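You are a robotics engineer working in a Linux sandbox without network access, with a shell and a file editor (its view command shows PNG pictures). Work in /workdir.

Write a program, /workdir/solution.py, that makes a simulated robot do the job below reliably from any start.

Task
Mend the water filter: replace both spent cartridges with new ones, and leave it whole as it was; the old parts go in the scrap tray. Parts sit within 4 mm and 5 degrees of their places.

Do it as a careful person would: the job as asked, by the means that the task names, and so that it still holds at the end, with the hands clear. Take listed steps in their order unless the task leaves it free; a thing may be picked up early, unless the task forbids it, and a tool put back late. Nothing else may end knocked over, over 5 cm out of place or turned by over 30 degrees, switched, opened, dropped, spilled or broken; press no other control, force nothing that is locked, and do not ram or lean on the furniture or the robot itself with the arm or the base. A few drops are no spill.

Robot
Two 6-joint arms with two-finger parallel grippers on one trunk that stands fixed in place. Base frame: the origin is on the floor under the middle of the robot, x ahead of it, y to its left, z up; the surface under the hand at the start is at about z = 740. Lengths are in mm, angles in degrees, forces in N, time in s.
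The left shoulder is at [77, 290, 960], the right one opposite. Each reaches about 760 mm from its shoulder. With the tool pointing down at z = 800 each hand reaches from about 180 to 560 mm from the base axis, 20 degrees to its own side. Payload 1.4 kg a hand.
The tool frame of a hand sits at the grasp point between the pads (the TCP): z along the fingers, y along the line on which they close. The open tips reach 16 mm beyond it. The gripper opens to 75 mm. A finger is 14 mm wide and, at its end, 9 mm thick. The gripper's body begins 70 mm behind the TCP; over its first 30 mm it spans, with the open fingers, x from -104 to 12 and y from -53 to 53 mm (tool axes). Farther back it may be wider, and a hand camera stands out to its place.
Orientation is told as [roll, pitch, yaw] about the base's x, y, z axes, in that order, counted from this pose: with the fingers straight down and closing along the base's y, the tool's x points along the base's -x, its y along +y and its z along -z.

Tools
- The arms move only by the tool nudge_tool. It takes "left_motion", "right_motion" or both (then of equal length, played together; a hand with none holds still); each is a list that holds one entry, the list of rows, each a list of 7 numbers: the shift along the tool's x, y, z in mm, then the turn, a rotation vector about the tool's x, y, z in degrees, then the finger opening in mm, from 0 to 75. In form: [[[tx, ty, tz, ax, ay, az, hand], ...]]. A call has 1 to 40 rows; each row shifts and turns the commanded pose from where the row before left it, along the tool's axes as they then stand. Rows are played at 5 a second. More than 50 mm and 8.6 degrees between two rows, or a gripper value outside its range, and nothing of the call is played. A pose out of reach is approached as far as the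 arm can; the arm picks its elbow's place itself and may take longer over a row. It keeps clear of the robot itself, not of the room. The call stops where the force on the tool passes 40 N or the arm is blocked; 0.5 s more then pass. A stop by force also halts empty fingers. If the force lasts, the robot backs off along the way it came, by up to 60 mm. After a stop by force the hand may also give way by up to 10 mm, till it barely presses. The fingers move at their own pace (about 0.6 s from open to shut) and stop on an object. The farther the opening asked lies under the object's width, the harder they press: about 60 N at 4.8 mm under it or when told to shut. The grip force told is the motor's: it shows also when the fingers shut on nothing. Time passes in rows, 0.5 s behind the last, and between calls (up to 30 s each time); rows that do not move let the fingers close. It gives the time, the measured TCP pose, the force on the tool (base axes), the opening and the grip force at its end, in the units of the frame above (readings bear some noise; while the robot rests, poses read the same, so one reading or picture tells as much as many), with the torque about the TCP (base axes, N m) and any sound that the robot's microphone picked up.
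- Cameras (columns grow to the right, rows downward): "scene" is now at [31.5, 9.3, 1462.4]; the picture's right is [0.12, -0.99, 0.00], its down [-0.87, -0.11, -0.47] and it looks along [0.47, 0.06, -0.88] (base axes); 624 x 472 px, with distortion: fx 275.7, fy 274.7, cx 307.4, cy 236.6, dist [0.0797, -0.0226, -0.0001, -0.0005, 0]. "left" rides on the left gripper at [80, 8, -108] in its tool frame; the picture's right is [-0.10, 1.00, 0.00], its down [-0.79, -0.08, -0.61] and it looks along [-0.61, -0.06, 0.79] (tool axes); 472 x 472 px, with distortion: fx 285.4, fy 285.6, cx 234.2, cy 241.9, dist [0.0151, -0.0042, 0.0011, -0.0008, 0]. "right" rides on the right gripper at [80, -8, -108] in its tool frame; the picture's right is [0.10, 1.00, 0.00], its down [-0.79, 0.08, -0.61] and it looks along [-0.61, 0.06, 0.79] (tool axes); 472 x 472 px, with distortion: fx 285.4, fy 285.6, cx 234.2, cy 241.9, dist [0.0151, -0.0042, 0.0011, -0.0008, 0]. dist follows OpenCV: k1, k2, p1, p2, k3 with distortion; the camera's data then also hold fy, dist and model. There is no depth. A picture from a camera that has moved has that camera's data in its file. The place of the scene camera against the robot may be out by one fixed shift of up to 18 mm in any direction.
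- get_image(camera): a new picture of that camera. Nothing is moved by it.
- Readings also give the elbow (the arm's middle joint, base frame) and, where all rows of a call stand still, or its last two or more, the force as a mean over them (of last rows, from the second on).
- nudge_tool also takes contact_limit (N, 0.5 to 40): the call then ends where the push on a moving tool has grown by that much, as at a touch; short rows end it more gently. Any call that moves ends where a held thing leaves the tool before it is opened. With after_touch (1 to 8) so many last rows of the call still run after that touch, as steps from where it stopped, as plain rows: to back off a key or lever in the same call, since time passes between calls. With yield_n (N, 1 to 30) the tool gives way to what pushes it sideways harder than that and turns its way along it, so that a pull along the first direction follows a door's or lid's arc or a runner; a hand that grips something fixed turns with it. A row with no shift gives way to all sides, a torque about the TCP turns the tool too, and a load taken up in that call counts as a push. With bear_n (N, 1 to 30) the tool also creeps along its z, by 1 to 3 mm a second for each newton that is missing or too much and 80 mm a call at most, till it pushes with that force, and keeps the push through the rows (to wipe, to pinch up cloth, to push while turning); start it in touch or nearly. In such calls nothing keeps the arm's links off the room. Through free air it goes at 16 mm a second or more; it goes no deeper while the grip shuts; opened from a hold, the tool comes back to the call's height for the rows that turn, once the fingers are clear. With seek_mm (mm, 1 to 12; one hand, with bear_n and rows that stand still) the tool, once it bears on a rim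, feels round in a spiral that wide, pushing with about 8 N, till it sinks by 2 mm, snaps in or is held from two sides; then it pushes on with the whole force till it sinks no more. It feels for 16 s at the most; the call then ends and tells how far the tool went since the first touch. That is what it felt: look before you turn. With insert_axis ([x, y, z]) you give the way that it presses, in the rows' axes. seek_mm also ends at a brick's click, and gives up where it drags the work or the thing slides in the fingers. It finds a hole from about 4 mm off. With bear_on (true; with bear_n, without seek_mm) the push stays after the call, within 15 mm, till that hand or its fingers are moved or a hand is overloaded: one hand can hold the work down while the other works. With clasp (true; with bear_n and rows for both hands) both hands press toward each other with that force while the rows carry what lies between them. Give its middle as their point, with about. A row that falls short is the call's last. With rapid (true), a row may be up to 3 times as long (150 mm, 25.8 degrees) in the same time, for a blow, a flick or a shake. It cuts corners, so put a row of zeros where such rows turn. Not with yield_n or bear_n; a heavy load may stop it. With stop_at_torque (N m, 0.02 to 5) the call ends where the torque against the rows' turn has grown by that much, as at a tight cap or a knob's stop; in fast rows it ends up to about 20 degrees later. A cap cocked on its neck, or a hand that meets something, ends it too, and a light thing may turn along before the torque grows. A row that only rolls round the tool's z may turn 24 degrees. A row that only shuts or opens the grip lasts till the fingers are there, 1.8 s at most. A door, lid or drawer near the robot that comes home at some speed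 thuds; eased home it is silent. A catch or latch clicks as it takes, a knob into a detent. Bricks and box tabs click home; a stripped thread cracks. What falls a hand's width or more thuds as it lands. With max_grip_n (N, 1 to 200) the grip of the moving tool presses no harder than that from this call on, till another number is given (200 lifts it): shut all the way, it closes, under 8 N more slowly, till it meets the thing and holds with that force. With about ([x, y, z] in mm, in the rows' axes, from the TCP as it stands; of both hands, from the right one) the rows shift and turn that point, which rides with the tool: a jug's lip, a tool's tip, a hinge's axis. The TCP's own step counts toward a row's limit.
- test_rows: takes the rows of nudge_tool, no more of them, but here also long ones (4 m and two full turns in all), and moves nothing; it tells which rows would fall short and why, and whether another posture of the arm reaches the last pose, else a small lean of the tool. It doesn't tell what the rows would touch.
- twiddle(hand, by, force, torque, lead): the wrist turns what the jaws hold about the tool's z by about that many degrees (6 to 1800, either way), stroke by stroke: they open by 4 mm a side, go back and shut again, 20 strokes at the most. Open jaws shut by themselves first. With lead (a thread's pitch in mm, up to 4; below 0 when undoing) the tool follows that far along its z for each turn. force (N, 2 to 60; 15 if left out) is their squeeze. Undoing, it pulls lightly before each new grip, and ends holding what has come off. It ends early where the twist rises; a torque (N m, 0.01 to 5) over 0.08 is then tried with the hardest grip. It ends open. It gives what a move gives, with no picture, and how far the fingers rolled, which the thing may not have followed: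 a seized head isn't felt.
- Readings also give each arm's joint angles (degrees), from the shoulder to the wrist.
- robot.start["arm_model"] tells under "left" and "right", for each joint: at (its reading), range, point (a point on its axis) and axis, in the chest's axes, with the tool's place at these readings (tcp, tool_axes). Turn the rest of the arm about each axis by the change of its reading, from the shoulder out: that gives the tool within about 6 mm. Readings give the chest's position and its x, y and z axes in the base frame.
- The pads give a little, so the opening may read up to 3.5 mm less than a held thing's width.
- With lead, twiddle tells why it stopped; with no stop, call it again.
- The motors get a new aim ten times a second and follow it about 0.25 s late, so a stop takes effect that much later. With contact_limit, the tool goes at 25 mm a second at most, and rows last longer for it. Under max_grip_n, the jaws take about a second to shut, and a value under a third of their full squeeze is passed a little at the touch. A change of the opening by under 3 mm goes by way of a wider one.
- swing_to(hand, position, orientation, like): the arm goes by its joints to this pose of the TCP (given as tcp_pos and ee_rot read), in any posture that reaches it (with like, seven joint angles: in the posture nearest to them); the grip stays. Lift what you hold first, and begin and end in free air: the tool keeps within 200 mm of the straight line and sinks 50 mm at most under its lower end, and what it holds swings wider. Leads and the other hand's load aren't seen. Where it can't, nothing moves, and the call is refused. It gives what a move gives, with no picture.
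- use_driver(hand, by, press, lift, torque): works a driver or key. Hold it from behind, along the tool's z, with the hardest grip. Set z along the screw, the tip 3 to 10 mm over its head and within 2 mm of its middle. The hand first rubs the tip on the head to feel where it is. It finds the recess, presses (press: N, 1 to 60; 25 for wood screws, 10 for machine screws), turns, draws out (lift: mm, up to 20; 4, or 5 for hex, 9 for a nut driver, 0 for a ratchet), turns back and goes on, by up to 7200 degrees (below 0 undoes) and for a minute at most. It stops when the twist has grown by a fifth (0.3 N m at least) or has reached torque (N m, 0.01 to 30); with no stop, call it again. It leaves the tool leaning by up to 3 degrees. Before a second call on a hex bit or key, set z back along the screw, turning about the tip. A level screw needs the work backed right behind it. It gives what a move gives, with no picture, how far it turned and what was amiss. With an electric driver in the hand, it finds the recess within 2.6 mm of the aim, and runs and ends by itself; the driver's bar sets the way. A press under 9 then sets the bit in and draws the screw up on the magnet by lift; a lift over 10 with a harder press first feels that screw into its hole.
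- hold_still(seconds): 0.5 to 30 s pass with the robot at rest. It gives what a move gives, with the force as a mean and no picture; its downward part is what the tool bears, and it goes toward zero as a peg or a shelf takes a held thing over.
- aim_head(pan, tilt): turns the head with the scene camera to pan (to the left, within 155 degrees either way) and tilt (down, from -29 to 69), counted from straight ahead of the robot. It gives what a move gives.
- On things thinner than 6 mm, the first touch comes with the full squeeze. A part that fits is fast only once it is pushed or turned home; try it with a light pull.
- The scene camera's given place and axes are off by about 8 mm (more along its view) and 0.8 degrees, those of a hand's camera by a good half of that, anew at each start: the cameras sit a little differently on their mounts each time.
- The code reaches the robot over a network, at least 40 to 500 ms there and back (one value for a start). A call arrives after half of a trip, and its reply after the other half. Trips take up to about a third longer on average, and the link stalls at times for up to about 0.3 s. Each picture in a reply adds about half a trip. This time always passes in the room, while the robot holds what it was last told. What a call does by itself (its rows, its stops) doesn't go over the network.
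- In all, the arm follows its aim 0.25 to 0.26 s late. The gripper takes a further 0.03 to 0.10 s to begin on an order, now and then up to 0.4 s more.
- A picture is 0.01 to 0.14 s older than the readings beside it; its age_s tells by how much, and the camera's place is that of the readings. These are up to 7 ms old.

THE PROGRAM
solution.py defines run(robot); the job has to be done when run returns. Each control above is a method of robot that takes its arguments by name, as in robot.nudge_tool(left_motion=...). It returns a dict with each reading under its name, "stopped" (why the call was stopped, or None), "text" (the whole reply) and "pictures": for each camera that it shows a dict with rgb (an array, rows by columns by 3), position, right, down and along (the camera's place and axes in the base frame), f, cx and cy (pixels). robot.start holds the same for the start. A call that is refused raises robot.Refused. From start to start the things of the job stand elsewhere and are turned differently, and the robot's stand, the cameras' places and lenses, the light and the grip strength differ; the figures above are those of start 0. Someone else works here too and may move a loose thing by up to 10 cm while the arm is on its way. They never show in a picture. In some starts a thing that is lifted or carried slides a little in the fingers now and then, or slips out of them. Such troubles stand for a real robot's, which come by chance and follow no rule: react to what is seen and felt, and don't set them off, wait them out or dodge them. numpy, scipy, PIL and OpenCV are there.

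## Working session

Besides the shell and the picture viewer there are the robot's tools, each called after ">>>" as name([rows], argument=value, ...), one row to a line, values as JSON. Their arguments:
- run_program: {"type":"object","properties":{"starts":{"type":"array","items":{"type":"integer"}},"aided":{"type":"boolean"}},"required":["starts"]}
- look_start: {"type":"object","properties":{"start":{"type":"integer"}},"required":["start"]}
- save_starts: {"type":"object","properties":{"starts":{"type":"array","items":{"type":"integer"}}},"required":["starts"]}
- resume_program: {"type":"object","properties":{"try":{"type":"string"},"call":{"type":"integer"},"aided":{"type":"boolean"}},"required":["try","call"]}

Start 0 reads:
time_s: 0.0
left_tcp_pos: [303.9, 133.3, 983.1]
left_ee_rot: [-0.8, 0.1, -0.7]
left_wrist_force: [0.3, -0.1, -0.7]
left_torque: [0.0, -0.01, 0.02]
left_width: 75.1
left_finger_force: 0.1
left_joint angles: [29.8, 13.0, 0.0, 89.3, 77.3, 89.3, 29.0]
left_elbow: [129.0, 260.3, 1220.4]
right_tcp_pos: [312.1, -113.3, 984.1]
right_ee_rot: [0.9, -0.1, 0.4]
right_wrist_force: [0.0, 0.7, 0.3]
right_torque: [0.0, -0.01, 0.04]
right_width: 75.1
right_finger_force: 0.1
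right_joint angles: [31.9, 16.8, 0.0, 84.4, 78.4, 89.2, 31.5]
right_elbow: [141.5, -249.1, 1212.1]
chest position: [-0.1, -0.1, 960.0]
chest axes: [[1.0, 0.0, 0.0], [0.0, 1.0, 0.0], [0.0, 0.0, 1.0]]
head pan, tilt: [6.9, 61.8]
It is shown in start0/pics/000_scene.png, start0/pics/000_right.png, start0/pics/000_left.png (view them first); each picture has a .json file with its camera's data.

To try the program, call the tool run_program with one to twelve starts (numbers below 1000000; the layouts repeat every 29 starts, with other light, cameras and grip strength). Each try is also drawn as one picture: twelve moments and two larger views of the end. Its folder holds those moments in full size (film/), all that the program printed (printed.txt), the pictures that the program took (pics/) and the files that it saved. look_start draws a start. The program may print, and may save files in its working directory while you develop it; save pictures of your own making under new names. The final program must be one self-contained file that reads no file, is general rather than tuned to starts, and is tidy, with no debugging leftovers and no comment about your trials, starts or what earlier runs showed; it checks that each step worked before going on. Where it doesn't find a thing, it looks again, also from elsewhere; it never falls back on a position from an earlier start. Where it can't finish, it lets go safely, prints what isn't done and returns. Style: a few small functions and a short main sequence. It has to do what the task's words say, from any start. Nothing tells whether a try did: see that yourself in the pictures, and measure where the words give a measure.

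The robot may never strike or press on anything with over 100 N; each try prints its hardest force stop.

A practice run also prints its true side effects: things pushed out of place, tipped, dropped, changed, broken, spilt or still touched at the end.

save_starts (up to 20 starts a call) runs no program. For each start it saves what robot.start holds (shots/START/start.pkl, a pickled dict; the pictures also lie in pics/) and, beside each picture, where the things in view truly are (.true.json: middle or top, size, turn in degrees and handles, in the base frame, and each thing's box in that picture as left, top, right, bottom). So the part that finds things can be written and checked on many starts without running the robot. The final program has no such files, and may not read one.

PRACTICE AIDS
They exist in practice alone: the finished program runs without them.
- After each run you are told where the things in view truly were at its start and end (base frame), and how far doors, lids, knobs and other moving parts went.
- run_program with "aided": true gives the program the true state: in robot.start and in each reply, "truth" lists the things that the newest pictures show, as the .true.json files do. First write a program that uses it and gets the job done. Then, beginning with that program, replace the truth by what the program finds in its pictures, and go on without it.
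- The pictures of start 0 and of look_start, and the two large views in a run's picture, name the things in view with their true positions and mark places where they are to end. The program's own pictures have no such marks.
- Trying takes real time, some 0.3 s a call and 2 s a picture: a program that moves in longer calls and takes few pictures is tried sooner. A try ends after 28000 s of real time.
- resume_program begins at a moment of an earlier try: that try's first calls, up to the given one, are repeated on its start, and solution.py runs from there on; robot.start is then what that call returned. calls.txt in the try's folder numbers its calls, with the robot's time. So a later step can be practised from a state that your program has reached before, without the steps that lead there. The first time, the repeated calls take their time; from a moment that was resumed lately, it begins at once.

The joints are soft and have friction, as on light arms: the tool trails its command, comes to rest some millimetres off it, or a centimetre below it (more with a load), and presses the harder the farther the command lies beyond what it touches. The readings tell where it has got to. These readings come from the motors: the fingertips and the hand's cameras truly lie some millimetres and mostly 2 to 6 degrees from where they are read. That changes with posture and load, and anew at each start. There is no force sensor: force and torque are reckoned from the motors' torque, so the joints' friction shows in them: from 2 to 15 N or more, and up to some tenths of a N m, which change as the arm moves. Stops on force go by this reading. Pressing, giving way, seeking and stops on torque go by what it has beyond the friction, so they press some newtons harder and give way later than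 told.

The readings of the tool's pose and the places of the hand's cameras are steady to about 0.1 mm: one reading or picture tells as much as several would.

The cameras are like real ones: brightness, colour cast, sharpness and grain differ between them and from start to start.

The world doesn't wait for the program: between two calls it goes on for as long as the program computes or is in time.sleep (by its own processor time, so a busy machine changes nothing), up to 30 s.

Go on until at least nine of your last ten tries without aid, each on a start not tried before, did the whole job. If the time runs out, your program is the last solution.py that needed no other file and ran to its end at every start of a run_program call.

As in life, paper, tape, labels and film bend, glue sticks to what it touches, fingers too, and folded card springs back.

```bash
cd /workdir; ls -laR . | head -50; cat start0/pics/*.json; nproc; free -g; python -V; pip list 2>/dev/null
```

```text
.:
total 16
drwxr-xr-x  4 agent agent 4096 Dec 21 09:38 .
drwxr-xr-x 22 root  root  4096 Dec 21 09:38 ..
drwxr-xr-x  2 agent agent 4096 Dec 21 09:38 pics
drwxr-xr-x  3 agent agent 4096 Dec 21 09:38 start0

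./pics:
total 8
drwxr-xr-x 2 agent agent 4096 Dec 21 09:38 .
drwxr-xr-x 4 agent agent 4096 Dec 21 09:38 ..

./start0:
total 12
drwxr-xr-x 3 agent agent 4096 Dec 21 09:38 .
drwxr-xr-x 4 agent agent 4096 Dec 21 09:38 ..
drwxr-xr-x 2 agent agent 4096 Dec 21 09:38 pics

./start0/pics:
total 908
drwxr-xr-x 2 agent agent   4096 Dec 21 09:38 .
drwxr-xr-x 3 agent agent   4096 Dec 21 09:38 ..
-rw-r--r-- 1 agent agent    276 Jan  1  1970 000_left.json
-rw-r--r-- 1 agent agent 269246 Jan  1  1970 000_left.png
-rw-r--r-- 1 agent agent    272 Jan  1  1970 000_right.json
-rw-r--r-- 1 agent agent 269266 Jan  1  1970 000_right.png
-rw-r--r-- 1 agent agent    271 Jan  1  1970 000_scene.json
-rw-r--r-- 1 agent agent 367377 Jan  1  1970 000_scene.png
{"position": [224.1, 143.6, 1090.8], "right": [0.1104, 0.9938, -0.013], "down": [0.7865, -0.0793, 0.6124], "along": [0.6077, -0.0778, -0.7904], "f": 285.4, "cx": 234.2, "cy": 241.9, "fy": 285.6, "dist": [0.0151, -0.0042, 0.0011, -0.0008, 0], "model": "radial", "age_s": 0.029}{"position": [233.0, -123.3, 1091.4], "right": [-0.1047, 0.9944, 0.016], "down": [0.7854, 0.0728, 0.6147], "along": [0.61, 0.077, -0.7886], "f": 285.4, "cx": 234.2, "cy": 241.9, "fy": 285.6, "dist": [0.0151, -0.0042, 0.0011, -0.0008, 0], "model": "radial", "age_s": 0.042}{"position": [31.5, 9.3, 1462.4], "right": [0.12, -0.9928, 0.0], "down": [-0.8746, -0.1057, -0.4732], "along": [0.4698, 0.0568, -0.8809], "f": 275.7, "cx": 307.4, "cy": 236.6, "fy": 274.7, "dist": [0.0797, -0.0226, -0.0001, -0.0005, 0], "model": "radial", "age_s": 0.023}2
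               total        used        free      shared  buff/cache   available
Mem:               3           0           3           0           0           3
Swap:              0           0           0
Python 3.13.15
```

View /workdir/start0/pics/000_scene.png

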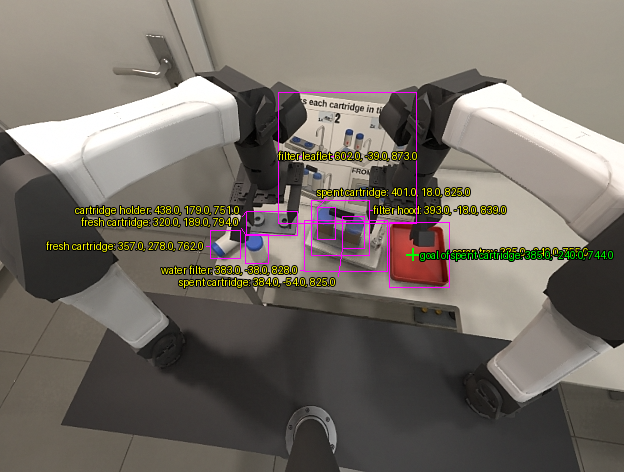

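View /workdir/start0/pics/000_right.png

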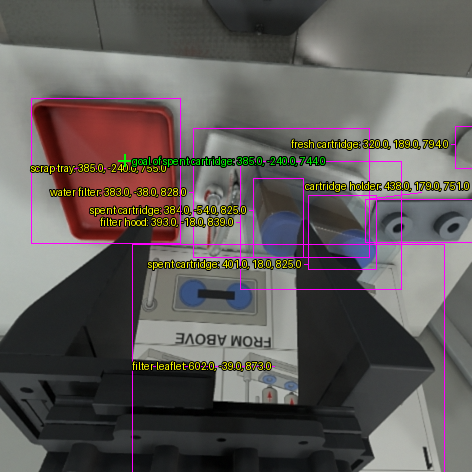

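View /workdir/start0/pics/000_left.png

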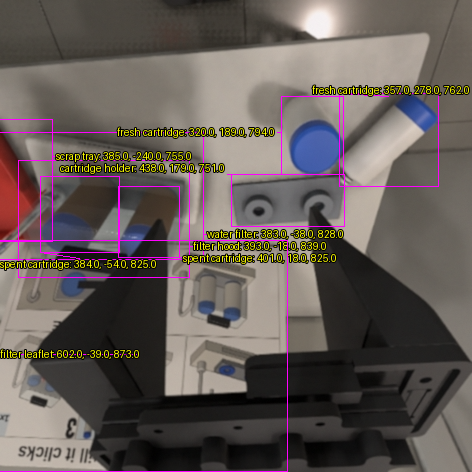

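>>> save_starts(starts=[0,1,2,3,4,5,6,7,8,9,10,11,12,13,14,15,16,17,18,19])

```text
shots/0: start.pkl, pics/000_scene.true.json, pics/000_right.true.json, pics/000_left.true.json
shots/1: start.pkl, pics/000_scene.true.json, pics/000_right.true.json, pics/000_left.true.json
shots/2: start.pkl, pics/000_scene.true.json, pics/000_right.true.json, pics/000_left.true.json
shots/3: start.pkl, pics/000_scene.true.json, pics/000_right.true.json, pics/000_left.true.json
shots/4: start.pkl, pics/000_scene.true.json, pics/000_right.true.json, pics/000_left.true.json
shots/5: start.pkl, pics/000_scene.true.json, pics/000_right.true.json, pics/000_left.true.json
shots/6: start.pkl, pics/000_scene.true.json, pics/000_right.true.json, pics/000_left.true.json
shots/7: start.pkl, pics/000_scene.true.json, pics/000_right.true.json, pics/000_left.true.json
shots/8: start.pkl, pics/000_scene.true.json, pics/000_right.true.json, pics/000_left.true.json
shots/9: start.pkl, pics/000_scene.true.json, pics/000_right.true.json, pics/000_left.true.json
shots/10: start.pkl, pics/000_scene.true.json, pics/000_right.true.json, pics/000_left.true.json
shots/11: start.pkl, pics/000_scene.true.json, pics/000_right.true.json, pics/000_left.true.json
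shots/12: start.pkl, pics/000_scene.true.json, pics/000_right.true.json, pics/000_left.true.json
shots/13: start.pkl, pics/000_scene.true.json, pics/000_right.true.json, pics/000_left.true.json
shots/14: start.pkl, pics/000_scene.true.json, pics/000_right.true.json, pics/000_left.true.json
shots/15: start.pkl, pics/000_scene.true.json, pics/000_right.true.json, pics/000_left.true.json
shots/16: start.pkl, pics/000_scene.true.json, pics/000_right.true.json, pics/000_left.true.json
shots/17: start.pkl, pics/000_scene.true.json, pics/000_right.true.json, pics/000_left.true.json
shots/18: start.pkl, pics/000_scene.true.json, pics/000_right.true.json, pics/000_left.true.json
shots/19: start.pkl, pics/000_scene.true.json, pics/000_right.true.json, pics/000_left.true.json
```

```bash
cd /workdir; find . | head -40; cat shots/0/pics/*scene.true.json; python -c "
import numpy,scipy,cv2,PIL;print(numpy.__version__,scipy.__version__,cv2.__version__,PIL.__version__)"; python -c "import matplotlib" ; python -c "import torch"; python -c "import sklearn"; which gcc g++ cc
```

```text
.
./shots
./shots/3
./shots/3/start.pkl
./shots/3/pics
./shots/3/pics/000_scene.png
./shots/3/pics/000_left.json
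./shots/3/pics/000_left.png
./shots/3/pics/000_scene.json
./shots/3/pics/000_scene.true.json
./shots/3/pics/000_right.true.json
./shots/3/pics/000_right.png
./shots/3/pics/000_left.true.json
./shots/3/pics/000_right.json
./shots/8
./shots/8/start.pkl
./shots/8/pics
./shots/8/pics/000_scene.png
./shots/8/pics/000_left.json
./shots/8/pics/000_left.png
./shots/8/pics/000_scene.json
./shots/8/pics/000_scene.true.json
./shots/8/pics/000_right.true.json
./shots/8/pics/000_right.png
./shots/8/pics/000_left.true.json
./shots/8/pics/000_right.json
./shots/5
./shots/5/start.pkl
./shots/5/pics
./shots/5/pics/000_scene.png
./shots/5/pics/000_left.json
./shots/5/pics/000_left.png
./shots/5/pics/000_scene.json
./shots/5/pics/000_scene.true.json
./shots/5/pics/000_right.true.json
./shots/5/pics/000_right.png
./shots/5/pics/000_left.true.json
./shots/5/pics/000_right.json
./shots/17
./shots/17/start.pkl
{"time_s": 0.0, "things": [{"name": "water filter", "centre": [383.0, -38.0, 828.0], "size": [207.0, 99.0, 176.0], "yaw": -104.0, "tilt": 0, "foot_top_z": [740.0, 916.0], "box": [304, 220, 387, 271]}, {"name": "filter hood", "centre": [393.0, -18.0, 839.0], "size": [135.0, 60.0, 139.0], "yaw": -104.0, "tilt": 0, "foot_top_z": [770.0, 909.0], "box": [311, 200, 369, 255]}, {"name": "fresh cartridge", "centre": [320.0, 189.0, 794.0], "size": [44.0, 44.0, 109.0], "yaw": -78.0, "tilt": 0, "foot_top_z": [740.0, 849.0], "box": [245, 234, 268, 263]}, {"name": "fresh cartridge", "centre": [357.0, 278.0, 762.0], "size": [44.0, 44.0, 109.0], "yaw": 52.0, "tilt": 90, "foot_top_z": [737.0, 787.0], "box": [210, 230, 240, 258]}, {"name": "spent cartridge", "centre": [401.0, 18.0, 825.0], "size": [44.0, 44.0, 109.0], "yaw": -104.0, "tilt": 0, "foot_top_z": [770.0, 879.0], "box": [317, 207, 335, 239]}, {"name":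 "spent cartridge", "centre": [384.0, -54.0, 825.0], "size": [44.0, 44.0, 109.0], "yaw": -104.0, "tilt": 0, "foot_top_z": [770.0, 879.0], "box": [342, 216, 364, 248]}, {"name": "filter scrap", "top": [385.0, -240.0, 744.0], "size": [134.0, 164.0], "yaw": -90.0}, {"name": "cartridge holder", "centre": [438.0, 179.0, 751.0], "size": [150.0, 70.0, 22.0], "yaw": -87.0, "tilt": 0, "foot_top_z": [740.0, 762.0], "box": [246, 211, 297, 235]}, {"name": "scrap tray", "centre": [385.0, -240.0, 755.0], "size": [140.0, 170.0, 30.0], "yaw": -90.0, "tilt": 0, "foot_top_z": [740.0, 770.0], "box": [389, 222, 449, 287]}, {"name": "filter leaflet", "centre": [602.0, -39.0, 873.0], "size": [420.0, 193.0, 265.0], "yaw": -94.0, "tilt": 0, "foot_top_z": [740.0, 1005.0], "box": [278, 92, 416, 223]}]}2.3.5 1.16.1 4.12.0 12.3.0Traceback (most recent call last):
  File "<string>", line 1, in <module>
    import matplotlib
ModuleNotFoundError: No module named 'matplotlib'
Traceback (most recent call last):
  File "<string>", line 1, in <module>
    import torch
ModuleNotFoundError: No module named 'torch'
Traceback (most recent call last):
  File "<string>", line 1, in <module>
    import sklearn
ModuleNotFoundError: No module named 'sklearn'
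which: no gcc in (/usr/local/sbin:/usr/local/bin:/usr/sbin:/usr/bin:/sbin:/bin)
which: no g++ in (/usr/local/sbin:/usr/local/bin:/usr/sbin:/usr/bin:/sbin:/bin)
which: no cc in (/usr/local/sbin:/usr/local/bin:/usr/sbin:/usr/bin:/sbin:/bin)
```

>>> save_starts(starts=[20,21,22,23,24,25,26,27,28])

```text
shots/20: start.pkl, pics/000_scene.true.json, pics/000_right.true.json, pics/000_left.true.json
shots/21: start.pkl, pics/000_scene.true.json, pics/000_right.true.json, pics/000_left.true.json
shots/22: start.pkl, pics/000_scene.true.json, pics/000_right.true.json, pics/000_left.true.json
shots/23: start.pkl, pics/000_scene.true.json, pics/000_right.true.json, pics/000_left.true.json
shots/24: start.pkl, pics/000_scene.true.json, pics/000_right.true.json, pics/000_left.true.json
shots/25: start.pkl, pics/000_scene.true.json, pics/000_right.true.json, pics/000_left.true.json
shots/26: start.pkl, pics/000_scene.true.json, pics/000_right.true.json, pics/000_left.true.json
shots/27: start.pkl, pics/000_scene.true.json, pics/000_right.true.json, pics/000_left.true.json
shots/28: start.pkl, pics/000_scene.true.json, pics/000_right.true.json, pics/000_left.true.json
```

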